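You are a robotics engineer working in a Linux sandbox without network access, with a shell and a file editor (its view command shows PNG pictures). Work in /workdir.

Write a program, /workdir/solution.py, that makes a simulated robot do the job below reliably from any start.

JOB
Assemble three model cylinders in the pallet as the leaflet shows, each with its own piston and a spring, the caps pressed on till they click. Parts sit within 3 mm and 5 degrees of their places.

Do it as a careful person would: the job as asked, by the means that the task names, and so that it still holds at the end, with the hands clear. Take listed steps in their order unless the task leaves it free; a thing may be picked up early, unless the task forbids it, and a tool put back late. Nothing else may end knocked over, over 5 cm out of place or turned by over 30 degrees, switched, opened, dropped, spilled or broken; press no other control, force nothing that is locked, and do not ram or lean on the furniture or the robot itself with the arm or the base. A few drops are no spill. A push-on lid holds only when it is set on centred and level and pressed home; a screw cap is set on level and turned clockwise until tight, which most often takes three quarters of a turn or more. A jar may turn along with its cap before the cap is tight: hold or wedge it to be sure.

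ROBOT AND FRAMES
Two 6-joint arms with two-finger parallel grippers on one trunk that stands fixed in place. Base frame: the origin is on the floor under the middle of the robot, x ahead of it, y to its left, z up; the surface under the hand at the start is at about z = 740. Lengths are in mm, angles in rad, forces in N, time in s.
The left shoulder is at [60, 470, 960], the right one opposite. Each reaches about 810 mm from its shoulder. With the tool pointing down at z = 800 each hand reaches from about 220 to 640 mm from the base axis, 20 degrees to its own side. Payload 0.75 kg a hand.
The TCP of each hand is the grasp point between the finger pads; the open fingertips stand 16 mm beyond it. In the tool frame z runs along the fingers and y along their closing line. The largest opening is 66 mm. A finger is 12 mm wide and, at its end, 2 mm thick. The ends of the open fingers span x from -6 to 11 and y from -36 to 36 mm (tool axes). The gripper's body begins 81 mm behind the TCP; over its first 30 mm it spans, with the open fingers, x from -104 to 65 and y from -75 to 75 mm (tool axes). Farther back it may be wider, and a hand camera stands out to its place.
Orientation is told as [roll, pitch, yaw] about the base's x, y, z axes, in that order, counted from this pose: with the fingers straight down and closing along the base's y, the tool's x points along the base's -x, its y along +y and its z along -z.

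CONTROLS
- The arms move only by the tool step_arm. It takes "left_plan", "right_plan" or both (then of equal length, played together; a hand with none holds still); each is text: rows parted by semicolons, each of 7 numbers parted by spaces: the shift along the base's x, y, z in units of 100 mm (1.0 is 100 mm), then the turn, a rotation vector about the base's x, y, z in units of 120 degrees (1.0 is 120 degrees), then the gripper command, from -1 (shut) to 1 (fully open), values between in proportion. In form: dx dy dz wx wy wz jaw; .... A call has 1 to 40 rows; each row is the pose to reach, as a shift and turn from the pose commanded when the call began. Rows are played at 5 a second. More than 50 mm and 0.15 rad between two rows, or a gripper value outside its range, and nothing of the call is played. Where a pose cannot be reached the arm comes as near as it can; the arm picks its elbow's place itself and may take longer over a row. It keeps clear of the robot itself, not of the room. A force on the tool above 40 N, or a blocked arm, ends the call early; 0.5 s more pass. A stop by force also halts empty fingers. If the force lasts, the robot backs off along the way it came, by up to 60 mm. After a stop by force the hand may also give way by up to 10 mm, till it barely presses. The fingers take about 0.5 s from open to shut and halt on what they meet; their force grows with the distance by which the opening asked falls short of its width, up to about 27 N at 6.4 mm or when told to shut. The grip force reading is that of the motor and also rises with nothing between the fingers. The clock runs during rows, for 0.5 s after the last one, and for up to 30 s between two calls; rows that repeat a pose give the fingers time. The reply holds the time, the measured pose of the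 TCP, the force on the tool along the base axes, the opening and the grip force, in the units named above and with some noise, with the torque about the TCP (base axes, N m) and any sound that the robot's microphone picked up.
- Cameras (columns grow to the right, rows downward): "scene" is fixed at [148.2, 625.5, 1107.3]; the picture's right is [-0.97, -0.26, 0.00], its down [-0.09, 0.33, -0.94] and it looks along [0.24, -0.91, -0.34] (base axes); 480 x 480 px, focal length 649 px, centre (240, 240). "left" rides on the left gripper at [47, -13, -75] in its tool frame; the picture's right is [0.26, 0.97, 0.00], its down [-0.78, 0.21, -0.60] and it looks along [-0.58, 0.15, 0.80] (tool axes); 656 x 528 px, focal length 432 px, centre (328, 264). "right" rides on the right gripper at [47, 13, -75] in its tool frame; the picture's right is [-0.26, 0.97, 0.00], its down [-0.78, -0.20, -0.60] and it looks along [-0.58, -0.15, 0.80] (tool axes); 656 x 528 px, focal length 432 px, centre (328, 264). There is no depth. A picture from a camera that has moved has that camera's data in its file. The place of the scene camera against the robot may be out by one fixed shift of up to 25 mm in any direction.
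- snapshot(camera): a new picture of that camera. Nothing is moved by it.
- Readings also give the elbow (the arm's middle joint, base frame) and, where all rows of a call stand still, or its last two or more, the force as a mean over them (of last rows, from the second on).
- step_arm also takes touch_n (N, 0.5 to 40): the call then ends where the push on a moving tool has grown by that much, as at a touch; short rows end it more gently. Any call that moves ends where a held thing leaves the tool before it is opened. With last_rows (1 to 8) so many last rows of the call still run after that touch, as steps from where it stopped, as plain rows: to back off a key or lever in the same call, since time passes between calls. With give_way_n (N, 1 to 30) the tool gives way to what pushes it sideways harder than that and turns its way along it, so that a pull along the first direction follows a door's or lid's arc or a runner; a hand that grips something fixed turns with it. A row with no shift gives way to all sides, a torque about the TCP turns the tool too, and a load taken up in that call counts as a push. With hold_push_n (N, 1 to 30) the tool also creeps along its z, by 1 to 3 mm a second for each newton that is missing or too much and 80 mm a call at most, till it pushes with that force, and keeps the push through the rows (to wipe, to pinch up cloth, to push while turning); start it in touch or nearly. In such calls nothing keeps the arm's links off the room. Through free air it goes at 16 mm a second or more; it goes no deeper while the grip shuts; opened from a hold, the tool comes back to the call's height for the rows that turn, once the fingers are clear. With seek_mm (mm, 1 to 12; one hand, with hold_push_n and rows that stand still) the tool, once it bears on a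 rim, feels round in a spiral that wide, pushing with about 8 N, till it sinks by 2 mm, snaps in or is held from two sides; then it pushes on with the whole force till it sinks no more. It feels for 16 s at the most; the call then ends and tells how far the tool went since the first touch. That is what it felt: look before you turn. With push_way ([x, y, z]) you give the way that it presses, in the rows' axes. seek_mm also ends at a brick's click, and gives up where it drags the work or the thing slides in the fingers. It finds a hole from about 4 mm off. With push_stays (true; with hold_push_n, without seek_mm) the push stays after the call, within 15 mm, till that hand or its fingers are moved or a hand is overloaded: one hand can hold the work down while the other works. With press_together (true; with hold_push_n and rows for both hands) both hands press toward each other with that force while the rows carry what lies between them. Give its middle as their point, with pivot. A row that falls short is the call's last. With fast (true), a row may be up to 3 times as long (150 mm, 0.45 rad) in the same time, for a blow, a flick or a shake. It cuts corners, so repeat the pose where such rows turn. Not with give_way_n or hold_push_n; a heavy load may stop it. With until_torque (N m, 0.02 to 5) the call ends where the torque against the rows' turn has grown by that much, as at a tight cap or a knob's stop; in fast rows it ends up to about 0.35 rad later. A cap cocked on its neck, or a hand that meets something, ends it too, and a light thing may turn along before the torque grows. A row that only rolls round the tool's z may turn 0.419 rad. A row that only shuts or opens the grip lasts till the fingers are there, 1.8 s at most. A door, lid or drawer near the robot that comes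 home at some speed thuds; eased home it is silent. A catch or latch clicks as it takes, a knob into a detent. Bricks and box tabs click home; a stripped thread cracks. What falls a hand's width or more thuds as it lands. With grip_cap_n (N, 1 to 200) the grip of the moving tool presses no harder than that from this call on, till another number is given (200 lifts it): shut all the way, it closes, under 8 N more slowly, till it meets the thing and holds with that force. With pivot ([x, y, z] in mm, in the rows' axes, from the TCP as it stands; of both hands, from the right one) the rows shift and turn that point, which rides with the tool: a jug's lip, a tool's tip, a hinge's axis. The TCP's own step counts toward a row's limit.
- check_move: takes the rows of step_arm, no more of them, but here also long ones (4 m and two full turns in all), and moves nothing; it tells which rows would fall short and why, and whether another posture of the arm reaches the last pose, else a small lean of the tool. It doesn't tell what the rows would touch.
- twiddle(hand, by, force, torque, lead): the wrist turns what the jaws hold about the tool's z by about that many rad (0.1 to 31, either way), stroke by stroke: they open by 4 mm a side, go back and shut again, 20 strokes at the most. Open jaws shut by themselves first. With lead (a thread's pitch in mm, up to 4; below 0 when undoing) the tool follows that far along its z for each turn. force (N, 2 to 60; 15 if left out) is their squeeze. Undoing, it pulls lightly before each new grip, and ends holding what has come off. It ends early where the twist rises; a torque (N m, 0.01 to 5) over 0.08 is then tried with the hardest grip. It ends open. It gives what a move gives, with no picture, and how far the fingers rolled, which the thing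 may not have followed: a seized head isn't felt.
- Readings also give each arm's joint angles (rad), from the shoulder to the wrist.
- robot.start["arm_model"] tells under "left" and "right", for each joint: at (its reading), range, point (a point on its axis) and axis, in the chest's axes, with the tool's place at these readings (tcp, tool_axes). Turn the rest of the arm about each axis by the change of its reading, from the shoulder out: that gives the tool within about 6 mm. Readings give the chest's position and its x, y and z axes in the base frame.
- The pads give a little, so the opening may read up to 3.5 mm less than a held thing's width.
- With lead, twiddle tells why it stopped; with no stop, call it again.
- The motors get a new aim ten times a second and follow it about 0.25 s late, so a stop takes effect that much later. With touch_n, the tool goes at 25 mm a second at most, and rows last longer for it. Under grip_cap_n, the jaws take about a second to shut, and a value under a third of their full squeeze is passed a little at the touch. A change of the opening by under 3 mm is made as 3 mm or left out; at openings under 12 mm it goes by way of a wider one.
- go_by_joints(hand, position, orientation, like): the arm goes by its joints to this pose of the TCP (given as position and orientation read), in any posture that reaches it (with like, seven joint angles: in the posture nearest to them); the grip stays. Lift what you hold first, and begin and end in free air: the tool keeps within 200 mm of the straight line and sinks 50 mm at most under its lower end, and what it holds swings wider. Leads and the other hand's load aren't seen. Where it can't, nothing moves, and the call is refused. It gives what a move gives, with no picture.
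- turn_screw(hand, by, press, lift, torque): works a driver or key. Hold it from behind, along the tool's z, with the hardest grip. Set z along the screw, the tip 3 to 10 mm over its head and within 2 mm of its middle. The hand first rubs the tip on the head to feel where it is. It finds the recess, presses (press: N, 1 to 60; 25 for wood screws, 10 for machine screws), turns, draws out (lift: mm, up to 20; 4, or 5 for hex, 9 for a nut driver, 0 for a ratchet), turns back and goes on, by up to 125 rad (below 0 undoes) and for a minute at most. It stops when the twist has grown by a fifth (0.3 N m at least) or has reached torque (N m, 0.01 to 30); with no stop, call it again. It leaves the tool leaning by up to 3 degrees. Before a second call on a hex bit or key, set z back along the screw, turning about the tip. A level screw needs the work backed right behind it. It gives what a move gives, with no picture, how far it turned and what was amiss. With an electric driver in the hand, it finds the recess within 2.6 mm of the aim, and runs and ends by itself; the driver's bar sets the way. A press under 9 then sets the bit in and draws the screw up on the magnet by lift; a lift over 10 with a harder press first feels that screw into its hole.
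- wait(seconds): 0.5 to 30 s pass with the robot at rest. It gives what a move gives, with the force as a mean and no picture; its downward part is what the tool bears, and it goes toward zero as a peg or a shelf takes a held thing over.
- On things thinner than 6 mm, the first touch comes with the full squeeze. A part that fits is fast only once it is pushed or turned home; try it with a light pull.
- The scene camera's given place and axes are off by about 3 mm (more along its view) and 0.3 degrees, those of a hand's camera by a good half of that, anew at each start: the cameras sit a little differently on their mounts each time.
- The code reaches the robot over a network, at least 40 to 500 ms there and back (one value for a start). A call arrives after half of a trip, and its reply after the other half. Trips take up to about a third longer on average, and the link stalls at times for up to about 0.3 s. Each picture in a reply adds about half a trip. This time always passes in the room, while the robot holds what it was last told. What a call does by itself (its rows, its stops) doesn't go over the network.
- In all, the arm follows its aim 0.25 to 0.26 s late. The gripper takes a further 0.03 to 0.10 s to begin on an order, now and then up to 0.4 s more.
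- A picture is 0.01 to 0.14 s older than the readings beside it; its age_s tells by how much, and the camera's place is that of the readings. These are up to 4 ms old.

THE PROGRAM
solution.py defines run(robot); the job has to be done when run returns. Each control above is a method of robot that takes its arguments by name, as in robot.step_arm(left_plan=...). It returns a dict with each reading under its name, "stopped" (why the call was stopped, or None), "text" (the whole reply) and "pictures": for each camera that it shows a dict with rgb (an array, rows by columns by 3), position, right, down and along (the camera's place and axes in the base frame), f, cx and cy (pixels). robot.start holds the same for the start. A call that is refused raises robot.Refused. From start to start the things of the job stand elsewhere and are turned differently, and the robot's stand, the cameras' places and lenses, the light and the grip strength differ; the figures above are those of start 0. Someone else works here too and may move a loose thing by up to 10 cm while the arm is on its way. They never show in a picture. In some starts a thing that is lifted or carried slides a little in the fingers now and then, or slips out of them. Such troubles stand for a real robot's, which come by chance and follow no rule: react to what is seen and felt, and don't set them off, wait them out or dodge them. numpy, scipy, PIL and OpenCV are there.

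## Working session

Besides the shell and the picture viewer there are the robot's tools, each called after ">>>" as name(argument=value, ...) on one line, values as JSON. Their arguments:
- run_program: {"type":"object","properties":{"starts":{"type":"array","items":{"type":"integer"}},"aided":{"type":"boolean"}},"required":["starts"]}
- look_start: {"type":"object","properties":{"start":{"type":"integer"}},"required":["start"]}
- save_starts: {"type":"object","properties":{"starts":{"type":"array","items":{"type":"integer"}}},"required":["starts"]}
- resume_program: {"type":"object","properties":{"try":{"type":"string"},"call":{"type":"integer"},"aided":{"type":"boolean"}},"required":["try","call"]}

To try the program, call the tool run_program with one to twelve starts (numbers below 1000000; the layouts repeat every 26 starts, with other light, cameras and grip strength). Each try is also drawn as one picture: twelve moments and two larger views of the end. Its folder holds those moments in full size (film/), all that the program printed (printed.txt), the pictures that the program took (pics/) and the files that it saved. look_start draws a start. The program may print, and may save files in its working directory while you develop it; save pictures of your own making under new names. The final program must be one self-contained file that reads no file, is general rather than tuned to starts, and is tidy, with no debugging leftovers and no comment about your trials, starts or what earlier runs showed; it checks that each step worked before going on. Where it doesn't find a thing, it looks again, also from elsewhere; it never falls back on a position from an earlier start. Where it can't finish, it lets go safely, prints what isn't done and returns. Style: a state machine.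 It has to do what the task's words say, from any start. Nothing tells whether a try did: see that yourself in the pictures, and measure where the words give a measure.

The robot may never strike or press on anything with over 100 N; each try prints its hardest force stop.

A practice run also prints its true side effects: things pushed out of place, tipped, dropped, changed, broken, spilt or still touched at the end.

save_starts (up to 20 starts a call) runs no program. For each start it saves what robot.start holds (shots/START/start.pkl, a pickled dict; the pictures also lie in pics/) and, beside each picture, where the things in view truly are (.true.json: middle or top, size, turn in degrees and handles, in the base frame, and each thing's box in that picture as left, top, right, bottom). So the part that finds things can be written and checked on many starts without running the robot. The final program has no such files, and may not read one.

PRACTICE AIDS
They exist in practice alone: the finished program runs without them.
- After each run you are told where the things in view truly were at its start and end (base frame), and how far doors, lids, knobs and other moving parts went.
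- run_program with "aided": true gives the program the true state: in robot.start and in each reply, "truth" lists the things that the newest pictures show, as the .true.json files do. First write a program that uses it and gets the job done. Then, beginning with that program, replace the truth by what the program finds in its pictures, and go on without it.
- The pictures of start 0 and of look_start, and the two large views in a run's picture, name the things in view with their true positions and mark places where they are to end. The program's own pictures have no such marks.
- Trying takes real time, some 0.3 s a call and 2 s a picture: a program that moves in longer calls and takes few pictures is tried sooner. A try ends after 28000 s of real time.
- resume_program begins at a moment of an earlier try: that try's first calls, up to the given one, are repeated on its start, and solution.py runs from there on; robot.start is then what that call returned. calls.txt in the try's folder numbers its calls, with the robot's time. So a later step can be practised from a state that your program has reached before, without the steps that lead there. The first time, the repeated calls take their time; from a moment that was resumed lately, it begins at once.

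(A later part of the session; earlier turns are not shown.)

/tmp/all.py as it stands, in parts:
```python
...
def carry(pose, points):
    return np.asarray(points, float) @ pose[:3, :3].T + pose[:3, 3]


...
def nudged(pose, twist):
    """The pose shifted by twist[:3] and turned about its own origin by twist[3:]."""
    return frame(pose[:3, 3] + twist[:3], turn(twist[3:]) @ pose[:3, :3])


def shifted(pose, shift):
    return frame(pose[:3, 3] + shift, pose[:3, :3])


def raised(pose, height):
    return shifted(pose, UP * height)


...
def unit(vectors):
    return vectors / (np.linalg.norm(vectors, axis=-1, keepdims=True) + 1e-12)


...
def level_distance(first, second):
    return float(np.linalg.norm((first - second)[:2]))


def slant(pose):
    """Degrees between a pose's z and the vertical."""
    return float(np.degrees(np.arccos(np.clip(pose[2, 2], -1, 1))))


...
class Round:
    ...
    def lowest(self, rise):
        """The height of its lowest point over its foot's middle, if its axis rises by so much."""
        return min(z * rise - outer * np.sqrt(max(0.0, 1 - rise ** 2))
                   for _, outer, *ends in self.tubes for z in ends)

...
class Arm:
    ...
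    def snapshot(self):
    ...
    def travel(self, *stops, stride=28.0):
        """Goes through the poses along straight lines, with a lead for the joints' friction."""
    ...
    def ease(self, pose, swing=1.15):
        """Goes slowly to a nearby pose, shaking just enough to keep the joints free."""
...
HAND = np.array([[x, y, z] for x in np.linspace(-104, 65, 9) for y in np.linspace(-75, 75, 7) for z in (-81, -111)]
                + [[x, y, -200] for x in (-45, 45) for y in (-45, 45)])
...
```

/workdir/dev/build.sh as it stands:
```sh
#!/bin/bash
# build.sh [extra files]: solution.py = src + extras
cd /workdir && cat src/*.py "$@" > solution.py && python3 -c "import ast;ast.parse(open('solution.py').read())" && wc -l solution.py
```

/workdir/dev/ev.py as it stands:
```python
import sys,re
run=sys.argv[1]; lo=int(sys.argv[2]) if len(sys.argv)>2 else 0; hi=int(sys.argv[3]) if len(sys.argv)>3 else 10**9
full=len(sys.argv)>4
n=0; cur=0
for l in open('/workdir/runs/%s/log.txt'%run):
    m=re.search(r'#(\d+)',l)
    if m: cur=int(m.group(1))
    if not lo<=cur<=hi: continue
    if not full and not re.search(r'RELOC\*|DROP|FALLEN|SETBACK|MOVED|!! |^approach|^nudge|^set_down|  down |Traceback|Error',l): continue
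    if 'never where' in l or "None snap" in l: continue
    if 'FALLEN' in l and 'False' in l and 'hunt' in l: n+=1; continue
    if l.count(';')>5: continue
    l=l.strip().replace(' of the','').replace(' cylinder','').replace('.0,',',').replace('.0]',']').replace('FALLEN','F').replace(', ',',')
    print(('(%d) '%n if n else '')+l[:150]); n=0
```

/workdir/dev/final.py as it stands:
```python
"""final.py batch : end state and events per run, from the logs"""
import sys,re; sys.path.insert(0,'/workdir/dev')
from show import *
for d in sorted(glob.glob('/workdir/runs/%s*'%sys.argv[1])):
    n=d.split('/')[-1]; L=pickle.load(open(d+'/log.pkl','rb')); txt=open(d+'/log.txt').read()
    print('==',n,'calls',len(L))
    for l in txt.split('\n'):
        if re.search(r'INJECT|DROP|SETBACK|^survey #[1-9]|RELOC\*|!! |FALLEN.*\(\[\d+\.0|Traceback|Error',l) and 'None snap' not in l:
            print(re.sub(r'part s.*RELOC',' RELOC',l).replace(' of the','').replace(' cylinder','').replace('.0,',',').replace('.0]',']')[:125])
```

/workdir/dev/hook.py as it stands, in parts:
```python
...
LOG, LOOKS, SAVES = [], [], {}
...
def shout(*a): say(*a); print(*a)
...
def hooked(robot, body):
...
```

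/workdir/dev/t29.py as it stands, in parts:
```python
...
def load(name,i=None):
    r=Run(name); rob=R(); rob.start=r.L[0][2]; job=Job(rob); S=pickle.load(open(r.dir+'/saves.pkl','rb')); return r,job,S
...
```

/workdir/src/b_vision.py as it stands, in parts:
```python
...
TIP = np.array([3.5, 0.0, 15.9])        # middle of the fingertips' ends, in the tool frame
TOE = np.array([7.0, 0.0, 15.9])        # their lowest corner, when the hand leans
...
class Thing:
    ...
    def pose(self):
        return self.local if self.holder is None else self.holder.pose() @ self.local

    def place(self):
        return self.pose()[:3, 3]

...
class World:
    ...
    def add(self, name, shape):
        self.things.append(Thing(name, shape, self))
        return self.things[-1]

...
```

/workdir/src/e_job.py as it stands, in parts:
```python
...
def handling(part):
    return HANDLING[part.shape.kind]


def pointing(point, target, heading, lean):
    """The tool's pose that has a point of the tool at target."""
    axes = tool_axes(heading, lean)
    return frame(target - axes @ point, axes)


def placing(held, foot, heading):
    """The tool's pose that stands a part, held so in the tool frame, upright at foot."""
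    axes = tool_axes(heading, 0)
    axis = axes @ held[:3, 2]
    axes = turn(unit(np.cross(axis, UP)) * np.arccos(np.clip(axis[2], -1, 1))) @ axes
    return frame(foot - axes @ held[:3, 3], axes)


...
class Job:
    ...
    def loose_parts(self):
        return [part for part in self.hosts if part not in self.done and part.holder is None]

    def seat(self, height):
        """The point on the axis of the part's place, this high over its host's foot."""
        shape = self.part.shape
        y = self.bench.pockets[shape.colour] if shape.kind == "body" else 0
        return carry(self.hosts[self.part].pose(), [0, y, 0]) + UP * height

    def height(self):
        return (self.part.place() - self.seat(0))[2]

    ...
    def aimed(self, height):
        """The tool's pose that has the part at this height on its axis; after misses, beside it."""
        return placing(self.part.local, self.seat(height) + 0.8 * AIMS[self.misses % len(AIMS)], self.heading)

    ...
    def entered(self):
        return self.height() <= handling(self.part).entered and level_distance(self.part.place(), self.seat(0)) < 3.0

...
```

View /tmp/v/bores.png

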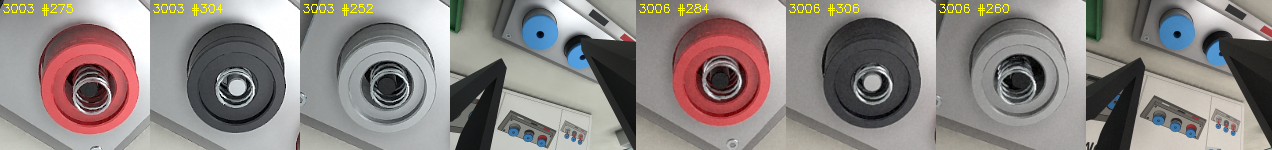

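```bash
cd /workdir && cat > dev/x7.py <<'E'
def run(robot):
    def body(job, spy):
        seed = int(abs(robot.start['left_position'][0]) * 10 + abs(robot.start['right_position'][1]) * 1000)
        rng = np.random.default_rng(seed); b = job.bench
        keep = int(rng.integers(3))
        job.failed.update({p: 'test' for i, p in enumerate(b.bodies) if i != keep})
        n_pallet, n_tray = rng.integers(0, 3), rng.integers(0, 3)
        hit = set()
        def displace(fixture, riders):
            a = rng.uniform(0, 2 * np.pi); d = rng.uniform(25, 90) * np.array([np.cos(a), np.sin(a), 0]); w = rng.uniform(-.2, .2)
            old = fixture.local; new = nudged(old, np.r_[d, 0, 0, w])
            for t in [fixture, *riders]: t.local = new @ np.linalg.inv(old) @ t.local
            shout('   INJECT #%d' % (len(LOG) - 1), fixture.name, d.round(), round(np.degrees(w)), job.part.name)
        bring, plan, route, lettings, let_go = job.bring, job.plan, job.route, job.lettings, job.let_go
        def bring2():
            if len(job.done) == n_pallet and 'p' not in hit: hit.add('p'); displace(b.pallet, [])
            return bring()
        def plan2():
            if len(job.done) == n_tray and 't' not in hit:
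                hit.add('t'); c = 'blue' if job.part in b.stock['blue'] else 'green'
                displace(b.trays[c], [p for p in b.stock[c] if p in job.loose_parts() and p.local is not None])
            return plan()
        def route2(leans, margin, fitting):
            if job.part.shape.kind == 'cap' and 'c' not in hit:
                return None if fitting else route(list(np.radians([-30, -25, -20, -15, -10, -5])), margin, False)
            return route(leans, margin, fitting)
        def lettings2():
            part = job.part
            if part.shape.kind != 'cap' or 'c' in hit: return lettings()
            out = []
            for lean in np.radians(np.arange(60, 121, 5)):
                tool = pointing(carry(part.local, part.shape.middle), np.zeros(3), 0, lean); pose = tool @ part.local
                tool = raised(tool, -pose[2, 3] - part.shape.lowest(pose[2, 2]))
                least = max(0, 10 - carry(tool, HAND)[:, 2].min(), 1 - carry(tool, [TIP, TOE])[:, 2].min())
                if slant(pose) > 100: out.append((least / 30 - slant(pose) / 15, raised(tool, least)))
            return out
        def let_go2(*a):
            if job.now == 'set_down' and job.part.shape.kind == 'cap' and 'c' not in hit: hit.add('c'); shout('   INJECT flip #%d' % (len(LOG) - 1))
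            return let_go(*a)
        job.bring, job.plan, job.route, job.lettings, job.let_go = bring2, plan2, route2, lettings2, let_go2
        job.run()
    hooked(robot, body)
E
dev/build.sh dev/hook.py dev/x7.py
```

```text
2291 solution.py
```

>>> run_program(starts=[4001,4005,4009,4014], aided=true)

```text
start 4001: the program ran to its end; ended at 967 s after 237 calls; force stops 0; side effects: none; picture: runs/029_start4001/film.png
truly, at the start (base frame, mm): wide-bore body middle [416.0, 151.0, 757.0], turned 92.0 degrees; wide piston middle [347.0, 204.0, 754.0], turned 92.0 degrees; return spring middle [338.0, -340.0, 751.0], turned 90.0 degrees; narrow-bore body middle [412.0, 261.0, 757.0], turned 92.0 degrees; narrow piston middle [349.0, 149.0, 754.0], turned 92.0 degrees; return spring middle [338.0, -230.0, 751.0], turned 90.0 degrees; wide-bore body middle [414.0, 206.0, 757.0], turned 92.0 degrees; wide piston middle [345.0, 259.0, 754.0], turned 92.0 degrees; return spring middle [338.0, -285.0, 751.0], turned 90.0 degrees; cylinder cap middle [405.0, -285.0, 759.0], turned 90.0 degrees; cylinder cap middle [405.0, -340.0, 759.0], turned 90.0 degrees; cylinder cap middle [405.0, -230.0, 759.0], turned 90.0 degrees; orange t-shirt middle [502.0, 491.0, 780.0], its own corners (two of the hem, then the upper outer ends) [[546.0, 432.0, 745.0], [498.0, 468.0, 745.0], [508.0, 590.0, 745.0], [585.0, 452.0, 745.0]], the middle of its top edge [495.0, 516.0, 801.0], 17% lying open; shirt basket middle [500.0, 495.0, 765.0], turned -90.0 degrees; assembly pallet middle [378.0, -40.0, 752.0], turned -90.0 degrees; blue parts tray middle [382.0, 205.0, 746.0], turned -88.0 degrees
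truly, at the end (base frame, mm): wide-bore body middle [416.0, 151.0, 757.0], turned 92.0 degrees; wide piston middle [347.0, 204.0, 754.0], turned 92.0 degrees; narrow-bore body middle [378.0, -40.0, 767.0], turned 67.0 degrees; narrow piston middle [378.0, -41.0, 766.0], turned 84.0 degrees; wide-bore body middle [414.0, 206.0, 757.0], turned 92.0 degrees; wide piston middle [345.0, 259.0, 754.0], turned 92.0 degrees; cylinder cap middle [405.0, -285.0, 759.0], turned 90.0 degrees; cylinder cap middle [405.0, -340.0, 759.0], turned 90.0 degrees; cylinder cap middle [378.0, -40.0, 781.0], turned -117.0 degrees; orange t-shirt middle [502.0, 491.0, 780.0], its own corners (two of the hem, then the upper outer ends) [[546.0, 432.0, 745.0], [498.0, 468.0, 745.0], [508.0, 590.0, 745.0], [585.0, 452.0, 745.0]], the middle of its top edge [495.0, 516.0, 801.0], 17% lying open; green parts tray middle [373.0, -285.0, 749.0], turned -90.0 degrees; shirt basket middle [500.0, 495.0, 765.0], turned -90.0 degrees; blue t-shirt middle [502.0, -569.0, 780.0], its own corners (two of the hem, then the upper outer ends) [[547.0, -628.0, 745.0], [498.0, -592.0, 745.0], [509.0, -470.0, 745.0], [585.0, -608.0, 745.0]], the middle of its top edge [495.0, -544.0, 801.0], 17% lying open; shirt basket middle [500.0, -565.0, 765.0], turned -90.0 degrees; blue parts tray middle [382.0, 205.0, 746.0], turned -88.0 degrees; assembly pallet middle [378.0, -40.0, 752.0], turned -90.0 degrees
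truly, parts that move: upper coils slides from 0 (shut) to 8 (open) mm: 0 at the start, 0 to 2.5 on the way, 2.5 at the end
   INJECT #42 blue tray [  8. -81.   0.] 6 piston of the black cylinder
   INJECT #59 pallet [-32. -35.   0.] 2 piston of the black cylinder
   INJECT flip #154
   !! #155 None thud
Not done: the red body is not fitted (test).
Not done: the silver body is not fitted (test).
Not done: the piston of the red cylinder is not fitted (an earlier step is not done).
Not done: the piston of the silver cylinder is not fitted (an earlier step is not done).
Not done: the spring of the red cylinder is not fitted (an earlier step is not done).
Not done: the spring of the silver cylinder is not fitted (an earlier step is not done).
Not done: the cap of the red cylinder is not fitted (an earlier step is not done).
Not done: the cap of the silver cylinder is not fitted (an earlier step is not done).
calls 238 t 967 cpu 222 {'SETBACK': 4, 'MOVED': 0, 'FALLEN': 8, 'set_down': 4}

start 4005: the program ran to its end; ended at 1013 s after 273 calls; force stops 0; side effects: none; picture: runs/029_start4005/film.png
truly, at the start (base frame, mm): wide-bore body middle [407.0, 102.0, 757.0], turned 94.0 degrees; wide piston middle [336.0, 152.0, 754.0], turned 94.0 degrees; return spring middle [338.0, -390.0, 751.0], turned 90.0 degrees; narrow-bore body middle [398.0, 212.0, 757.0], turned 94.0 degrees; narrow piston middle [340.0, 97.0, 754.0], turned 94.0 degrees; return spring middle [338.0, -280.0, 751.0], turned 90.0 degrees; wide-bore body middle [403.0, 157.0, 757.0], turned 94.0 degrees; wide piston middle [332.0, 206.0, 754.0], turned 94.0 degrees; return spring middle [358.0, -344.0, 751.0], turned 11.0 degrees; cylinder cap middle [405.0, -335.0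, 759.0], turned 90.0 degrees; cylinder cap middle [405.0, -390.0, 759.0], turned 90.0 degrees; cylinder cap middle [405.0, -280.0, 759.0], turned 90.0 degrees; assembly pallet middle [378.0, -90.0, 752.0], turned -90.0 degrees; upper coils middle [338.0, -280.0, 759.0], slid to 0.0 (shut 0.0, open 8.0); blue parts tray middle [371.0, 154.0, 746.0], turned -86.0 degrees; leaflet middle [585.0, -93.0, 873.0], turned -85.0 degrees
truly, at the end (base frame, mm): wide-bore body middle [407.0, 102.0, 757.0], turned 94.0 degrees; wide piston middle [336.0, 152.0, 754.0], turned 94.0 degrees; narrow-bore body middle [398.0, 212.0, 757.0], turned 94.0 degrees; narrow piston middle [340.0, 97.0, 754.0], turned 94.0 degrees; wide-bore body middle [379.0, -154.0, 767.0], turned 98.0 degrees; return spring middle [357.0, -345.0, 751.0], turned 11.0 degrees; cylinder cap middle [379.0, -154.0, 781.0], turned 40.0 degrees; cylinder cap middle [404.0, -391.0, 759.0], turned 90.0 degrees; cylinder cap middle [404.0, -281.0, 759.0], turned 90.0 degrees; upper coils middle [337.0, -391.0, 759.0], slid to 0.0 (shut 0.0, open 8.0); upper coils middle [357.0, -345.0, 759.0], slid to 0.0 (shut 0.0, open 8.0); green parts tray middle [372.0, -336.0, 749.0], turned -90.0 degrees; orange t-shirt middle [502.0, 441.0, 780.0], its own corners (two of the hem, then the upper outer ends) [[546.0, 382.0, 745.0], [498.0, 418.0, 745.0], [509.0, 540.0, 745.0], [585.0, 402.0, 745.0]], the middle of its top edge [495.0, 466.0, 801.0], 17% lying open; shirt basket middle [500.0, 445.0, 765.0], turned -90.0 degrees; blue t-shirt middle [502.0, -619.0, 780.0], its own corners (two of the hem, then the upper outer ends) [[546.0, -678.0, 745.0], [498.0, -642.0, 745.0], [509.0, -520.0, 745.0], [585.0, -658.0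, 745.0]], the middle of its top edge [495.0, -594.0, 801.0], 17% lying open; shirt basket middle [500.0, -615.0, 765.0], turned -90.0 degrees
truly, parts that move: upper coils slides from 0 (shut) to 8 (open) mm: 0 at the start, 0 to 2.5 on the way, 0 at the end
   INJECT #112 pallet [-58.   2.   0.] -1 piston of the silver cylinder
   INJECT #170 green tray [-49. -30.   0.] -10 spring of the silver cylinder
   INJECT flip #210
Not done: the red body is not fitted (test).
Not done: the black body is not fitted (test).
Not done: the piston of the red cylinder is not fitted (an earlier step is not done).
Not done: the piston of the black cylinder is not fitted (an earlier step is not done).
Not done: the spring of the red cylinder is not fitted (an earlier step is not done).
Not done: the spring of the black cylinder is not fitted (an earlier step is not done).
Not done: the cap of the red cylinder is not fitted (an earlier step is not done).
Not done: the cap of the black cylinder is not fitted (an earlier step is not done).
calls 274 t 1012 cpu 210 {'SETBACK': 4, 'MOVED': 0, 'FALLEN': 7, 'set_down': 6}

start 4009: the program ran to its end; ended at 899 s after 230 calls; force stops 0; side effects: none; picture: runs/029_start4009/film.png
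truly, at the start (base frame, mm): wide-bore body middle [458.0, 147.0, 757.0], turned 89.0 degrees; wide piston middle [378.0, 208.0, 754.0], turned -131.0 degrees; return spring middle [388.0, -340.0, 751.0], turned 90.0 degrees; narrow-bore body middle [459.0, 257.0, 757.0], turned 89.0 degrees; narrow piston middle [391.0, 148.0, 754.0], turned 89.0 degrees; return spring middle [388.0, -230.0, 751.0], turned 90.0 degrees; wide-bore body middle [458.0, 202.0, 757.0], turned 89.0 degrees; wide piston middle [392.0, 258.0, 754.0], turned 89.0 degrees; return spring middle [410.0, -303.0, 751.0], turned -33.0 degrees; cylinder cap middle [455.0, -285.0, 759.0], turned 90.0 degrees; cylinder cap middle [455.0, -340.0, 759.0], turned 90.0 degrees; cylinder cap middle [455.0, -230.0, 759.0], turned 90.0 degrees; upper coils middle [388.0, -230.0, 759.0], slid to 0.0 (shut 0.0, open 8.0); assembly pallet middle [428.0, -40.0, 752.0], turned -90.0 degrees; upper coils middle [410.0, -303.0, 759.0], slid to 0.0 (shut 0.0, open 8.0); green parts tray middle [423.0, -285.0, 749.0], turned -90.0 degrees
truly, at the end (base frame, mm): wide-bore body middle [428.0, 24.0, 767.0], turned 79.0 degrees; wide piston middle [428.0, 23.0, 766.0], turned -68.0 degrees; return spring middle [388.0, -340.0, 751.0], turned 90.0 degrees; narrow-bore body middle [459.0, 257.0, 757.0], turned 89.0 degrees; narrow piston middle [391.0, 148.0, 754.0], turned 89.0 degrees; wide-bore body middle [428.0, 197.0, 757.0], turned 92.0 degrees; wide piston middle [392.0, 258.0, 754.0], turned 89.0 degrees; cylinder cap middle [428.0, 24.0, 781.0], turned -23.0 degrees; cylinder cap middle [455.0, -340.0, 759.0], turned 90.0 degrees; cylinder cap middle [455.0, -230.0, 759.0], turned 90.0 degrees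; upper coils middle [388.0, -340.0, 759.0], slid to 0.0 (shut 0.0, open 8.0); green parts tray middle [423.0, -285.0, 749.0], turned -90.0 degrees; upper coils middle [388.0, -230.0, 759.0], slid to 0.0 (shut 0.0, open 8.0); shirt basket middle [550.0, 495.0, 765.0], turned -90.0 degrees; blue t-shirt middle [552.0, -569.0, 780.0], its own corners (two of the hem, then the upper outer ends) [[596.0, -628.0, 745.0], [548.0, -592.0, 745.0], [559.0, -470.0, 745.0], [635.0, -608.0, 745.0]], the middle of its top edge [545.0, -544.0, 801.0], 17% lying open; blue parts tray middle [426.0, 202.0, 746.0], turned -91.0 degrees
truly, parts that move: upper coils slides from 0 (shut) to 8 (open) mm: 0 at the start, 0 to 2.5 on the way, 0 at the end
   INJECT #18 blue tray [71. 18.  0.] 7 red body
   INJECT #67 pallet [-50. -30.   0.] 3 piston of the red cylinder
   INJECT flip #166
   !! #167 None thud
Not done: the black body is not fitted (test).
Not done: the silver body is not fitted (test).
Not done: the piston of the black cylinder is not fitted (an earlier step is not done).
Not done: the piston of the silver cylinder is not fitted (an earlier step is not done).
Not done: the spring of the black cylinder is not fitted (an earlier step is not done).
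Not done: the spring of the silver cylinder is not fitted (an earlier step is not done).
Not done: the cap of the black cylinder is not fitted (an earlier step is not done).
Not done: the cap of the silver cylinder is not fitted (an earlier step is not done).
calls 231 t 898 cpu 233 {'SETBACK': 5, 'MOVED': 0, 'FALLEN': 10, 'set_down': 3}

start 4014: the program ran to its end; ended at 1123 s after 265 calls; force stops 0; side effects: none; picture: runs/029_start4014/film.png
truly, at the start (base frame, mm): wide-bore body middle [504.0, 150.0, 757.0], turned 91.0 degrees; wide piston middle [436.0, 204.0, 754.0], turned 91.0 degrees; narrow-bore body middle [502.0, 260.0, 757.0], turned 91.0 degrees; narrow piston middle [437.0, 149.0, 754.0], turned 91.0 degrees; return spring middle [438.0, -230.0, 751.0], turned 90.0 degrees; wide-bore body middle [503.0, 205.0, 757.0], turned 91.0 degrees; wide piston middle [427.0, 264.0, 754.0], turned -78.0 degrees; return spring middle [438.0, -285.0, 751.0], turned 90.0 degrees; cylinder cap middle [505.0, -285.0, 759.0], turned 90.0 degrees; cylinder cap middle [505.0, -340.0, 759.0], turned 90.0 degrees; cylinder cap middle [505.0, -230.0, 759.0], turned 90.0 degrees; blue parts tray middle [471.0, 204.0, 746.0], turned -89.0 degrees; orange t-shirt middle [602.0, 491.0, 780.0], its own corners (two of the hem, then the upper outer ends) [[646.0, 432.0, 745.0], [598.0, 468.0, 745.0], [608.0, 590.0, 745.0], [685.0, 453.0, 745.0]], the middle of its top edge [595.0, 516.0, 801.0], 17% lying open; shirt basket middle [600.0, 495.0, 765.0], turned -90.0 degrees; assembly pallet middle [478.0, -40.0, 752.0], turned -90.0 degrees; upper coils middle [438.0, -230.0, 759.0], slid to 0.0 (shut 0.0, open 8.0)
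truly, at the end (base frame, mm): wide-bore body middle [504.0, 150.0, 757.0], turned 91.0 degrees; wide piston middle [436.0, 204.0, 754.0], turned 91.0 degrees; narrow-bore body middle [478.0, -40.0, 767.0], turned 72.0 degrees; wide-bore body middle [503.0, 205.0, 757.0], turned 91.0 degrees; wide piston middle [427.0, 264.0, 754.0], turned -78.0 degrees; cylinder cap middle [478.0, -40.0, 781.0], turned -40.0 degrees; cylinder cap middle [505.0, -340.0, 759.0], turned 90.0 degrees; cylinder cap middle [505.0, -230.0, 759.0], turned 90.0 degrees; green parts tray middle [473.0, -285.0, 749.0], turned -90.0 degrees; upper coils middle [438.0, -230.0, 759.0], slid to 0.0 (shut 0.0, open 8.0); orange t-shirt middle [602.0, 491.0, 780.0], its own corners (two of the hem, then the upper outer ends) [[646.0, 432.0, 745.0], [598.0, 468.0, 745.0], [608.0, 590.0, 745.0], [685.0, 453.0, 745.0]], the middle of its top edge [595.0, 516.0, 801.0], 17% lying open; shirt basket middle [600.0, 495.0, 765.0], turned -90.0 degrees; blue parts tray middle [471.0, 204.0, 746.0], turned -89.0 degrees; blue t-shirt middle [602.0, -569.0, 780.0], its own corners (two of the hem, then the upper outer ends) [[647.0, -628.0, 745.0], [598.0, -592.0, 745.0], [609.0, -470.0, 745.0], [685.0, -607.0, 745.0]], the middle of its top edge [595.0, -544.0, 801.0], 17% lying open; shirt basket middle [600.0, -565.0, 765.0], turned -90.0 degrees; assembly pallet middle [478.0, -40.0, 752.0], turned -90.0 degrees
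truly, parts that move: upper coils slides from 0 (shut) to 8 (open) mm: 0 at the start, 0 to 2.5 on the way, 0 at the end
   INJECT #105 green tray [42. 19.  0.] 8 spring of the black cylinder
   INJECT #123 pallet [58. 12.  0.] 7 spring of the black cylinder
   INJECT flip #214
Not done: the red body is not fitted (test).
Not done: the silver body is not fitted (test).
Not done: the piston of the red cylinder is not fitted (an earlier step is not done).
Not done: the piston of the silver cylinder is not fitted (an earlier step is not done).
Not done: the spring of the red cylinder is not fitted (an earlier step is not done).
Not done: the spring of the silver cylinder is not fitted (an earlier step is not done).
Not done: the cap of the red cylinder is not fitted (an earlier step is not done).
Not done: the cap of the silver cylinder is not fitted (an earlier step is not done).
calls 266 t 1123 cpu 208 {'SETBACK': 11, 'MOVED': 1, 'FALLEN': 8, 'set_down': 3}
```

```bash
cd /workdir && cp dev/solution_028.py solution.py && python3 dev/final.py 029; python3 - <<'E'
import pickle,numpy as np
L=pickle.load(open('/workdir/runs/029_start4009/log.pkl','rb')); last=None
for i,c in enumerate(L):
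    for t in c[2].get('truth',[]) if c[0] in('snapshot','start') else []:
        if 'wide-bore' in t['name'] and abs(t['centre'][1]-200)<15 and t['centre']!=last: last=t['centre']; print(i,last)
E
python3 dev/ev.py 029_start4009 18 45 full | cut -c1-140
```

```text
== 029_start4001 calls 238
   INJECT #42 blue tray [  8. -81.   0.] 6 piston black
   SETBACK #44 miss piston black: it is never where it seemed to be
   FALLEN #46 hunt 12s ([351, 148, 754], 0) [([349, 149, 754], 0)]
   FALLEN #48 examine 8s ([351, 148, 754], 0) [([349, 149, 754], 0)]
   INJECT #59 pallet [-32. -35.   0.] 2 piston black
   SETBACK #61 bring piston black: the pallet is not to be seen
   SETBACK #61 put_aside piston black: it would not stay straight in the fingers
survey #70 t=316 
   SETBACK #87 miss piston black: it is never where it seemed to be
   FALLEN #90 hunt 8s ([289, 360, 750], 0) [([284, 359, 749], 0)]
   FALLEN #92 examine 6s ([289, 360, 749], 0) [([284, 359, 749], 0)]
   INJECT flip #154
   !! #155 None thud
   FALLEN #160 examine 6s ([334, -175, 745], 179) [([336, -172, 744], 180)]
   look #169 r n3 gap 38.5  RELOC* 0.50>0.84
   FALLEN #180 examine 12s ([289, -440, 745], 179) [([293, -439, 744], 180)]
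   FALLEN #203 examine 10s ([301, -387, 752], 31) [([304, -386, 752], 33)]
   look #213 r n6 gap 38.5  RELOC* 0.47>0.60
== 029_start4005 calls 274
   INJECT #112 pallet [-58.   2.   0.] -1 piston silver
   SETBACK #114 bring piston silver: the pallet is not to be seen
   SETBACK #114 put_aside piston silver: it would not stay straight in the fingers
survey #123 t=461 
   SETBACK #141 miss piston silver: it is never where it seemed to be
   FALLEN #143 hunt 10s ([320, -484, 749], 0) [([330, -484, 749], 0)]
   FALLEN #145 examine 7s ([319, -484, 750], 0) [([330, -484, 749], 0)]
   INJECT #170 green tray [-49. -30.   0.] -10 spring silver
   SETBACK #172 miss spring silver: it is never where it seemed to be
   FALLEN #174 hunt 7s ([328, -280, 755], 0) [([338, -280, 751], 0)]
   FALLEN #176 examine 6s ([330, -281, 755], 0) [([338, -280, 751], 0)]
   INJECT flip #210
   FALLEN #216 examine 10s ([281, -509, 745], 180) [([291, -508, 744], 180)]
   FALLEN #239 examine 8s ([279, -508, 744], 0) [([290, -507, 744], 0)]
== 029_start4009 calls 231
   INJECT #18 blue tray [71. 18.  0.] 7 red body
   SETBACK #21 miss red body: it is never where it seemed to be
   FALLEN #23 hunt 9s ([452, 147, 758], 0) [([458, 147, 757], 0)]
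   FALLEN #25 examine 11s ([457, 151, 758], 0) [([458, 147, 757], 0)]
   SETBACK #52 miss piston red: it is never where it seemed to be
   FALLEN #54 hunt 8s ([378, 211, 755], 0) [([378, 208, 754], 0)]
   FALLEN #56 examine 4s ([377, 211, 754], 0) [([378, 208, 754], 0)]
   INJECT #67 pallet [-50. -30.   0.] 3 piston red
   SETBACK #69 bring piston red: the pallet is not to be seen
   SETBACK #69 put_aside piston red: it would not stay straight in the fingers
survey #78 t=339 
   SETBACK #95 miss piston red: it is never where it seemed to be
   FALLEN #98 hunt 6s ([285, 361, 750], 0) [([287, 361, 749], 0)]
   FALLEN #100 examine 5s ([284, 362, 750], 0) [([287, 361, 749], 0)]
   INJECT flip #166
   !! #167 None thud
   FALLEN #173 examine 9s ([300, -367, 745], 179) [([295, -368, 744], 180)]
   FALLEN #195 examine 9s ([301, -372, 744], 0) [([295, -373, 744], 0)]
== 029_start4014 calls 266
   SETBACK #58 insert piston black: it would not go in
   SETBACK #65 insert piston black: it would not go in
   SETBACK #74 insert piston black: it would not go in
   SETBACK #85 insert piston black: it would not go in
   SETBACK #92 insert piston black: it would not go in
   INJECT #105 green tray [42. 19.  0.] 8 spring black
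   SETBACK #108 miss spring black: it is never where it seemed to be
   FALLEN #110 hunt 6s ([431, -318, 755], 0) [([434, -319, 751], 0)]
   FALLEN #112 examine 6s ([431, -318, 755], 0) [([434, -319, 751], 0)]
   INJECT #123 pallet [58. 12.  0.] 7 spring black
   SETBACK #123 put_aside spring black: it would not stay straight in the fingers
   look #134 r n4 gap 65.6  RELOC* 0.51>0.64
   SETBACK #143 bring spring black: the pallet is not to be seen
   SETBACK #143 put_aside spring black: it would not stay straight in the fingers
survey #152 t=647 
   SETBACK #170 miss spring black: it is never where it seemed to be
   FALLEN #172 hunt 7s ([288, -442, 750], 0) [([289, -442, 746], 0)]
   FALLEN #174 examine 6s ([288, -442, 750], 0) [([289, -442, 746], 0)]
   INJECT flip #214
   FALLEN #221 examine 5s ([295, -358, 755], 0) [([302, -349, 744], 0)]
   SETBACK #226 miss cap black: it is never where it seemed to be
   FALLEN #228 hunt 9s ([300, -350, 744], 0) [([302, -349, 744], 0)]
   FALLEN #230 examine 12s ([299, -350, 745], 0) [([302, -349, 744], 0)]
0 [458.0, 202.0, 757.0]
21 [428.0, 197.0, 757.0]
look #18 r n3 gap 66.0
choose #18 t=85
INJECT #18 blue tray [71. 18.  0.] 7 red body
plan #18 t=85 red body
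approach #18 t=85 left lean 24 open 52 aside None sl0
look #21 l n0 gap 66.0 part s0.00 a-1.00 host s-1.00 a-1.00 d[0. 0. 0. 0. 0.]
F #21 approach 0s False []
miss #21 t=100
hunt #21 t=100
look #23 l n0 gap 66.0
F #23 hunt 9s ([452,147,758],0) [([458,147,757],0)]
examine #23 t=105
look #25 l n1 gap 66.0  RELOC 0.42>0.49
F #25 examine 11s ([457,151,758],0) [([458,147,757],0)]
plan #25 t=127 red body
approach #25 t=127 left lean 10 open 52 aside None sl0
look #27 l n1 gap 66.0 part s0.82 a0.85 host s-1.00 a-1.00 d[-0.3 -0.  -0.  -0.  -0. ] RELOC 0.43>0.44
pick #27 t=143
look #30 l n1 gap 52.0 part s0.87 a0.77 host s-1.00 a-1.00 d[-0.1 -0.  -0.  -0.  -0. ]
ease #31 err [-0.4 -0.4 -1.9] F1
lift #34 t=177
look #36 l n1 gap 39.0 part s0.81 a0.74 host s-1.00 a-1.00 d[ 0.7  0.1  0.2 -0.2  0.3] off[ 26.4 122.3  26.9] sl0.5
same 0.83 0.83 (0.68 0.69)
bring #36 t=179
look #38 l n2 gap 39.0 part s0.78 a0.75 host s0.37 a0.88 d[-0.   0.   0.1  0.1  0. ] off[-0.  -0.8 54. ] sl0.3
same 0.78 0.78 (0.65 0.65)
align #38 t=185
look #41 l n2 gap 39.0 part s0.80 a0.77 host s0.40 a0.85 d[-0. -0.  0.  0. -0.] off[-1.4  1.2 29.7] sl0.6
same 0.79 0.79 (0.63 0.63)
look #43 l n2 gap 39.0 part s0.79 a0.75 host s0.40 a0.92 d[-0.  0.  0. -0.  0.] off[ 0.9 -0.9 29.9] sl0.3
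same 0.79 0.79 (0.61 0.62)
insert #43 t=202
glide #44 err [ 0.1 -0.3  4.5] F3  off[ 0.2 -0.4 23.5] sl0.3
ease #45 err [ 1.3 -1.1  1.8] F4  off[-0.1  0.7 21.3] sl0.5
```

```bash
cd /workdir && python3 dev/ev.py 029_start4014 46 104 full | grep -v "^same" | cut -c1-120 | sed 's/part s.*off/off/'
```

```text
look #46 l n4 gap 20.5 part s0.78 a0.80 host s-1.00 a-1.00 d[ 0.1  0.   0.  -0.  -0. ]
ease #47 err [-0.2  0.6 -0.4] F2
lift #48 t=216
look #50 l n3 gap 6.6 off[-39.6 187.3  13.6] sl0.7
bring #50 t=219
look #52 l n3 gap 6.6 off[ 0.5  0.  54.1] sl0.4
align #52 t=226
look #55 l n3 gap 6.6 off[-0.9  1.  24.5] sl0.7
insert #55 t=237
glide #56 err [ 0.5 -0.5  3.4] F1  off[ 0.5 -0.6 19.2] sl0.2
ease #57 err [ 0.2 -0.7  0.7] F2  off[-1.3  1.2 17. ] sl0.2
ease #58 err [ 0.6 -1.7  4.5] F3  off[ 0.6 -2.  19.1] sl0.6
SETBACK #58 insert piston black: it would not go in
align #59 t=258
look #62 l n3 gap 6.6 off[ 0.7  0.2 26.3] sl1.0
insert #62 t=267
glide #63 err [1.2 0.4 4.7] F4  off[ 1.3  0.4 20.5] sl0.2
ease #64 err [ 1.2 -1.9  2.2] F4  off[-0.2 -0.2 18.6] sl0.6
ease #65 err [ 1.8 -2.7  5.8] F5  off[ 2.  -3.1 20.4] sl1.0
SETBACK #65 insert piston black: it would not go in
align #66 t=287
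look #69 l n3 gap 6.6 off[-1.5 -0.7 26.4] sl0.7
insert #69 t=296
glide #70 err [ 1.2 -1.9  6.9] F5  off[ 0.4 -2.1 22.7] sl0.4
ease #71 err [ 1.9 -1.3  6. ] F1  off[-0.6  0.8 22.3] sl0.6
ease #72 err [ 1.7 -0.3  3.3] F1  off[ 1.  -0.4 19.6] sl0.3
ease #73 err [ 2.1 -0.6  1.3] F3  off[-1.   2.1 17.6] sl0.4
ease #74 err [ 1.1 -1.2  4.9] F2  off[ 1.3 -1.4 19.4] sl0.4
SETBACK #74 insert piston black: it would not go in
align #75 t=329
look #78 l n2 gap 6.5 off[ 1.8 -1.3 27.4] sl2.0
look #80 l n3 gap 6.5 off[-0.3  1.3 23.1] sl0.7
look #82 l n3 gap 6.5 off[ 1.3  0.7 25.3] sl0.3
insert #82 t=356
glide #83 err [ 1.5 -2.1  6.8] F1  off[ 2.4 -2.4 22.6] sl0.7
ease #84 err [ 1.1 -1.8  0.2] F7  off[-0.8  1.5 16.5] sl0.4
ease #85 err [ 1.  -0.8  8.7] F5  off[ 1.  -1.1 23.2] sl0.5
SETBACK #85 insert piston black: it would not go in
align #86 t=377
look #89 l n3 gap 6.5 off[ 0.4  0.5 28.3] sl0.2
insert #89 t=386
glide #90 err [ 0.6 -2.5  5.2] F2  off[ 0.7 -2.  21. ] sl0.5
ease #91 err [ 1.2 -0.9  0.9] F1  off[-0.5  2.  17.3] sl0.6
ease #92 err [ 1.4 -1.5  6.1] F0  off[ 1.5 -1.7 20.6] sl0.5
SETBACK #92 insert piston black: it would not go in
align #93 t=406
look #96 l n3 gap 6.5 off[ 0.1 -0.9 24.5] sl0.2
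insert #96 t=415
glide #97 err [ 0.6 -2.3  6.3] F2  off[ 0.7 -3.4 22.1] sl0.6
ease #98 err [ 1.1 -1.1  3.8] F2  off[-1.4  1.1 20.1] sl0.2
ease #99 err [ 1.5 -2.2  5.6] F6  off[ 1.6 -3.3 21.9] sl0.8
ease #100 err [ 1.3 -1.1 -0.5] F6  off[-2.   2.  15.8] sl0.4
ease #101 err [ 0.5 -0.6  3.1] F3  off[ 0.5 -0.7 17.6] sl0.2
release #101 t=446
verify #104 t=452
```

```bash
cd /workdir && cat > dev/x8.py <<'E'
def run(robot):
    def body(job, spy):
        b = job.bench
        job.failed.update({p: 'test' for p in b.springs + b.caps + [b.bodies[0]]})
        count = {}; R = []
        def true(arm):
            T = spy.snapshot(camera=arm.side).get('truth', []); s = job.seat(0)
            P = [t for t in T if 'piston' in t['name'] and level_distance(np.array(t['centre']), s) < 25]
            return (P[0]['centre'][2] - 9.5 - 755, P[0]['tilt']) if P else (np.nan, np.nan)
        insert = job.insert
        def insert2():
            part = job.part
            if part.shape.kind != 'piston' or count.get(part, 0) >= 12: return insert()
            arm, how = job.arm, handling(part)
            outward = unit((job.seat(0) - arm.shoulder) * [1, 1, 0])
            arm.goal = job.aimed(how.mouth + 5)
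            arm.travel(job.aimed(how.entered - 3), stride=1.2)
            stroke = np.clip((part.place() - job.seat(0)) @ outward + 1.0, 2.5, 4.5) * outward; rubs = 0
            for share in (1.0, 0.0, 1.3):
                if job.height() > how.entered:
                    arm.ease(shifted(job.aimed(how.entered - 2.5), -share * stroke), 1.4); rubs += 1
            h0, t0 = job.height(), true(arm); v = -1; h1, t1, lat = np.nan, (np.nan, np.nan), np.nan
            if job.entered():
                v = count.get(part, 0) % 4; count[part] = count.get(part, 0) + 1
                pose = placing(part.local, job.seat(how.release), job.heading)
                if v == 3: arm.travel(pose, stride=1.2)
                else: arm.ease(pose, (1.3, 1.0, 0.7)[v])
                h1, t1, lat = job.height(), true(arm), level_distance(part.place(), job.seat(0))
            else: count[part] = count.get(part, 0) + 0
            R.append((arm.side, round(level_distance(job.seat(0), arm.shoulder)), 'black' in part.name, rubs, v, h0, *t0, h1, *t1, lat))
            pickle.dump(R, open('R.pkl', 'wb'))
            if len(R) > 34: count[part] = 99
            arm.travel(job.aimed(how.mouth + 7), stride=5)
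            return job.align
        job.insert = insert2
        job.report = lambda: None
        job.run()
    hooked(robot, body)
E
dev/build.sh dev/hook.py dev/x8.py
```

```text
2287 solution.py
```

>>> run_program(starts=[4014,1687,1376,2107], aided=true)

```text
start 4014: the program ran to its end; ended at 1938 s after 510 calls; force stops 0; side effects: none; picture: runs/030_start4014/film.png
truly, at the start (base frame, mm): wide-bore body middle [504.0, 150.0, 757.0], turned 91.0 degrees; wide piston middle [436.0, 204.0, 754.0], turned 91.0 degrees; narrow-bore body middle [502.0, 260.0, 757.0], turned 91.0 degrees; narrow piston middle [437.0, 149.0, 754.0], turned 91.0 degrees; return spring middle [438.0, -230.0, 751.0], turned 90.0 degrees; wide-bore body middle [503.0, 205.0, 757.0], turned 91.0 degrees; wide piston middle [427.0, 264.0, 754.0], turned -78.0 degrees; return spring middle [438.0, -285.0, 751.0], turned 90.0 degrees; cylinder cap middle [505.0, -285.0, 759.0], turned 90.0 degrees; cylinder cap middle [505.0, -340.0, 759.0], turned 90.0 degrees; cylinder cap middle [505.0, -230.0, 759.0], turned 90.0 degrees; blue parts tray middle [471.0, 204.0, 746.0], turned -89.0 degrees; orange t-shirt middle [602.0, 491.0, 780.0], its own corners (two of the hem, then the upper outer ends) [[646.0, 432.0, 745.0], [598.0, 468.0, 745.0], [608.0, 590.0, 745.0], [685.0, 453.0, 745.0]], the middle of its top edge [595.0, 516.0, 801.0], 17% lying open; shirt basket middle [600.0, 495.0, 765.0], turned -90.0 degrees; assembly pallet middle [478.0, -40.0, 752.0], turned -90.0 degrees; upper coils middle [438.0, -230.0, 759.0], slid to 0.0 (shut 0.0, open 8.0)
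truly, at the end (base frame, mm): wide-bore body middle [504.0, 150.0, 757.0], turned 91.0 degrees; wide piston middle [478.0, -105.0, 766.0], turned 5.0 degrees; return spring middle [434.0, -319.0, 751.0], turned 120.0 degrees; narrow-bore body middle [478.0, -40.0, 767.0], turned 81.0 degrees; return spring middle [438.0, -230.0, 751.0], turned 90.0 degrees; wide-bore body middle [478.0, -104.0, 767.0], turned -15.0 degrees; wide piston middle [427.0, 264.0, 754.0], turned -78.0 degrees; return spring middle [438.0, -285.0, 751.0], turned 90.0 degrees; cylinder cap middle [505.0, -285.0, 759.0], turned 90.0 degrees; cylinder cap middle [505.0, -340.0, 759.0], turned 90.0 degrees; cylinder cap middle [505.0, -230.0, 759.0], turned 90.0 degrees; upper coils middle [434.0, -319.0, 759.0], slid to 0.0 (shut 0.0, open 8.0); upper coils middle [438.0, -285.0, 759.0], slid to 0.0 (shut 0.0, open 8.0); green parts tray middle [473.0, -285.0, 749.0], turned -90.0 degrees; upper coils middle [438.0, -230.0, 759.0], slid to 0.0 (shut 0.0, open 8.0); blue parts tray middle [471.0, 204.0, 746.0], turned -89.0 degrees
truly, parts that move: upper coils slides from 0 (shut) to 8 (open) mm: 0 at the start, 0 to 0 on the way, 0 at the end
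calls 511 t 1938 cpu 169 {'SETBACK': 3, 'MOVED': 2, 'FALLEN': 0, 'set_down': 2}

start 1687: the program ran to its end; ended at 1327 s after 413 calls; force stops 0; side effects: none; picture: runs/030_start1687/film.png
truly, at the start (base frame, mm): wide-bore body middle [416.0, 151.0, 757.0], turned 92.0 degrees; wide piston middle [347.0, 204.0, 754.0], turned 92.0 degrees; return spring middle [338.0, -340.0, 751.0], turned 90.0 degrees; narrow-bore body middle [412.0, 261.0, 757.0], turned 92.0 degrees; narrow piston middle [349.0, 149.0, 754.0], turned 92.0 degrees; return spring middle [338.0, -230.0, 751.0], turned 90.0 degrees; wide-bore body middle [414.0, 206.0, 757.0], turned 92.0 degrees; wide piston middle [345.0, 259.0, 754.0], turned 92.0 degrees; return spring middle [338.0, -285.0, 751.0], turned 90.0 degrees; cylinder cap middle [405.0, -285.0, 759.0], turned 90.0 degrees; cylinder cap middle [405.0, -340.0, 759.0], turned 90.0 degrees; cylinder cap middle [405.0, -230.0, 759.0], turned 90.0 degrees; assembly pallet middle [378.0, -40.0, 752.0], turned -90.0 degrees; upper coils middle [338.0, -230.0, 759.0], slid to 0.0 (shut 0.0, open 8.0); leaflet middle [615.0, -90.0, 873.0], turned -89.0 degrees; upper coils middle [338.0, -285.0, 759.0], slid to 0.0 (shut 0.0, open 8.0)
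truly, at the end (base frame, mm): wide-bore body middle [416.0, 151.0, 757.0], turned 92.0 degrees; wide piston middle [347.0, 204.0, 754.0], turned 92.0 degrees; narrow-bore body middle [378.0, -40.0, 767.0], turned 59.0 degrees; wide-bore body middle [377.0, -104.0, 767.0], turned 91.0 degrees; wide piston middle [377.0, -104.0, 766.0], turned 52.0 degrees; cylinder cap middle [405.0, -285.0, 759.0], turned 90.0 degrees; cylinder cap middle [405.0, -340.0, 759.0], turned 90.0 degrees; cylinder cap middle [405.0, -230.0, 759.0], turned 90.0 degrees; green parts tray middle [373.0, -285.0, 749.0], turned -90.0 degrees; blue t-shirt middle [502.0, -569.0, 780.0], its own corners (two of the hem, then the upper outer ends) [[546.0, -628.0, 745.0], [498.0, -592.0, 745.0], [509.0, -470.0, 745.0], [585.0, -608.0, 745.0]], the middle of its top edge [495.0, -544.0, 801.0], 17% lying open; shirt basket middle [500.0, -565.0, 765.0], turned -90.0 degrees; blue parts tray middle [382.0, 205.0, 746.0], turned -88.0 degrees; assembly pallet middle [378.0, -40.0, 752.0], turned -90.0 degrees; leaflet middle [615.0, -90.0, 873.0], turned -89.0 degrees; folded blue t-shirt middle [753.0, -533.0, 771.0], turned -89.0 degrees
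truly, parts that move: upper coils slides from 0 (shut) to 8 (open) mm: 0 at the start, 0 to 0 on the way, 0 at the end
calls 414 t 1327 cpu 154 {'SETBACK': 1, 'MOVED': 1, 'FALLEN': 0, 'set_down': 1}

start 1376: the program ran to its end; ended at 1326 s after 408 calls; force stops 0; side effects: none; picture: runs/030_start1376/film.png
truly, at the start (base frame, mm): wide-bore body middle [405.0, 150.0, 757.0], turned 90.0 degrees; wide piston middle [338.0, 205.0, 754.0], turned 90.0 degrees; return spring middle [356.0, -343.0, 751.0], turned 91.0 degrees; narrow-bore body middle [405.0, 260.0, 757.0], turned 90.0 degrees; narrow piston middle [338.0, 150.0, 754.0], turned 90.0 degrees; return spring middle [346.0, -255.0, 751.0], turned -36.0 degrees; wide-bore body middle [405.0, 205.0, 757.0], turned 90.0 degrees; wide piston middle [338.0, 260.0, 754.0], turned 90.0 degrees; return spring middle [355.0, -288.0, 751.0], turned 91.0 degrees; cylinder cap middle [422.0, -287.0, 759.0], turned 91.0 degrees; cylinder cap middle [423.0, -342.0, 759.0], turned 91.0 degrees; cylinder cap middle [421.0, -232.0, 759.0], turned 91.0 degrees; blue parts tray middle [373.0, 205.0, 746.0], turned -90.0 degrees; orange t-shirt middle [502.0, 491.0, 780.0], its own corners (two of the hem, then the upper outer ends) [[546.0, 432.0, 745.0], [498.0, 468.0, 745.0], [508.0, 590.0, 745.0], [585.0, 452.0, 745.0]], the middle of its top edge [495.0, 516.0, 801.0], 17% lying open; shirt basket middle [500.0, 495.0, 765.0], turned -90.0 degrees; assembly pallet middle [378.0, -40.0, 752.0], turned -90.0 degrees
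truly, at the end (base frame, mm): wide-bore body middle [405.0, 150.0, 757.0], turned 90.0 degrees; wide piston middle [378.0, -104.0, 766.0], turned 49.0 degrees; return spring middle [356.0, -343.0, 751.0], turned 91.0 degrees; narrow-bore body middle [378.0, -40.0, 767.0], turned 59.0 degrees; wide-bore body middle [378.0, -103.0, 767.0], turned 89.0 degrees; wide piston middle [338.0, 260.0, 754.0], turned 90.0 degrees; cylinder cap middle [422.0, -287.0, 759.0], turned 91.0 degrees; cylinder cap middle [423.0, -342.0, 759.0], turned 91.0 degrees; cylinder cap middle [421.0, -232.0, 759.0], turned 91.0 degrees; upper coils middle [356.0, -343.0, 759.0], slid to 0.0 (shut 0.0, open 8.0); green parts tray middle [390.0, -287.0, 749.0], turned -89.0 degrees; shirt basket middle [500.0, 495.0, 765.0], turned -90.0 degrees; blue t-shirt middle [502.0, -569.0, 780.0], its own corners (two of the hem, then the upper outer ends) [[547.0, -628.0, 745.0], [498.0, -592.0, 745.0], [509.0, -470.0, 745.0], [585.0, -608.0, 745.0]], the middle of its top edge [495.0, -544.0, 801.0], 17% lying open; shirt basket middle [500.0, -565.0, 765.0], turned -90.0 degrees; blue parts tray middle [373.0, 205.0, 746.0], turned -90.0 degrees; assembly pallet middle [378.0, -40.0, 752.0], turned -90.0 degrees
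truly, parts that move: upper coils slides from 0 (shut) to 8 (open) mm: 0 at the start, 0 to 0 on the way, 0 at the end
calls 409 t 1326 cpu 148 {'SETBACK': 4, 'MOVED': 1, 'FALLEN': 0, 'set_down': 1}

start 2107: the program ran to its end; ended at 1330 s after 388 calls; force stops 0; side effects: none; picture: runs/030_start2107/film.png
truly, at the start (base frame, mm): wide-bore body middle [407.0, 102.0, 757.0], turned 94.0 degrees; wide piston middle [336.0, 152.0, 754.0], turned 94.0 degrees; return spring middle [338.0, -390.0, 751.0], turned 90.0 degrees; narrow-bore body middle [398.0, 212.0, 757.0], turned 94.0 degrees; narrow piston middle [340.0, 97.0, 754.0], turned 94.0 degrees; return spring middle [338.0, -280.0, 751.0], turned 90.0 degrees; wide-bore body middle [403.0, 157.0, 757.0], turned 94.0 degrees; wide piston middle [332.0, 206.0, 754.0], turned 94.0 degrees; return spring middle [358.0, -344.0, 751.0], turned 11.0 degrees; cylinder cap middle [405.0, -335.0, 759.0], turned 90.0 degrees; cylinder cap middle [405.0, -390.0, 759.0], turned 90.0 degrees; cylinder cap middle [405.0, -280.0, 759.0], turned 90.0 degrees; blue parts tray middle [371.0, 154.0, 746.0], turned -86.0 degrees; assembly pallet middle [378.0, -90.0, 752.0], turned -90.0 degrees; upper coils middle [338.0, -280.0, 759.0], slid to 0.0 (shut 0.0, open 8.0); leaflet middle [585.0, -93.0, 873.0], turned -85.0 degrees
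truly, at the end (base frame, mm): wide-bore body middle [407.0, 102.0, 757.0], turned 94.0 degrees; wide piston middle [336.0, 152.0, 754.0], turned 94.0 degrees; return spring middle [338.0, -390.0, 751.0], turned 90.0 degrees; narrow-bore body middle [378.0, -90.0, 767.0], turned 54.0 degrees; return spring middle [338.0, -280.0, 751.0], turned 90.0 degrees; wide-bore body middle [378.0, -154.0, 767.0], turned -5.0 degrees; wide piston middle [378.0, -154.0, 766.0], turned 9.0 degrees; return spring middle [358.0, -344.0, 751.0], turned 11.0 degrees; cylinder cap middle [405.0, -335.0, 759.0], turned 90.0 degrees; cylinder cap middle [405.0, -390.0, 759.0], turned 90.0 degrees; cylinder cap middle [405.0, -280.0, 759.0], turned 90.0 degrees; upper coils middle [338.0, -390.0, 759.0], slid to 0.0 (shut 0.0, open 8.0); upper coils middle [358.0, -344.0, 759.0], slid to 0.0 (shut 0.0, open 8.0); green parts tray middle [373.0, -335.0, 749.0], turned -90.0 degrees; upper coils middle [338.0, -280.0, 759.0], slid to 0.0 (shut 0.0, open 8.0); blue t-shirt middle [502.0, -619.0, 780.0], its own corners (two of the hem, then the upper outer ends) [[546.0, -678.0, 745.0], [498.0, -642.0, 745.0], [509.0, -520.0, 745.0], [585.0, -658.0, 745.0]], the middle of its top edge [495.0, -594.0, 801.0], 17% lying open
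truly, parts that move: upper coils slides from 0 (shut) to 8 (open) mm: 0 at the start, 0 to 0 on the way, 0 at the end
calls 389 t 1330 cpu 147 {'SETBACK': 0, 'MOVED': 0, 'FALLEN': 0, 'set_down': 2}
```

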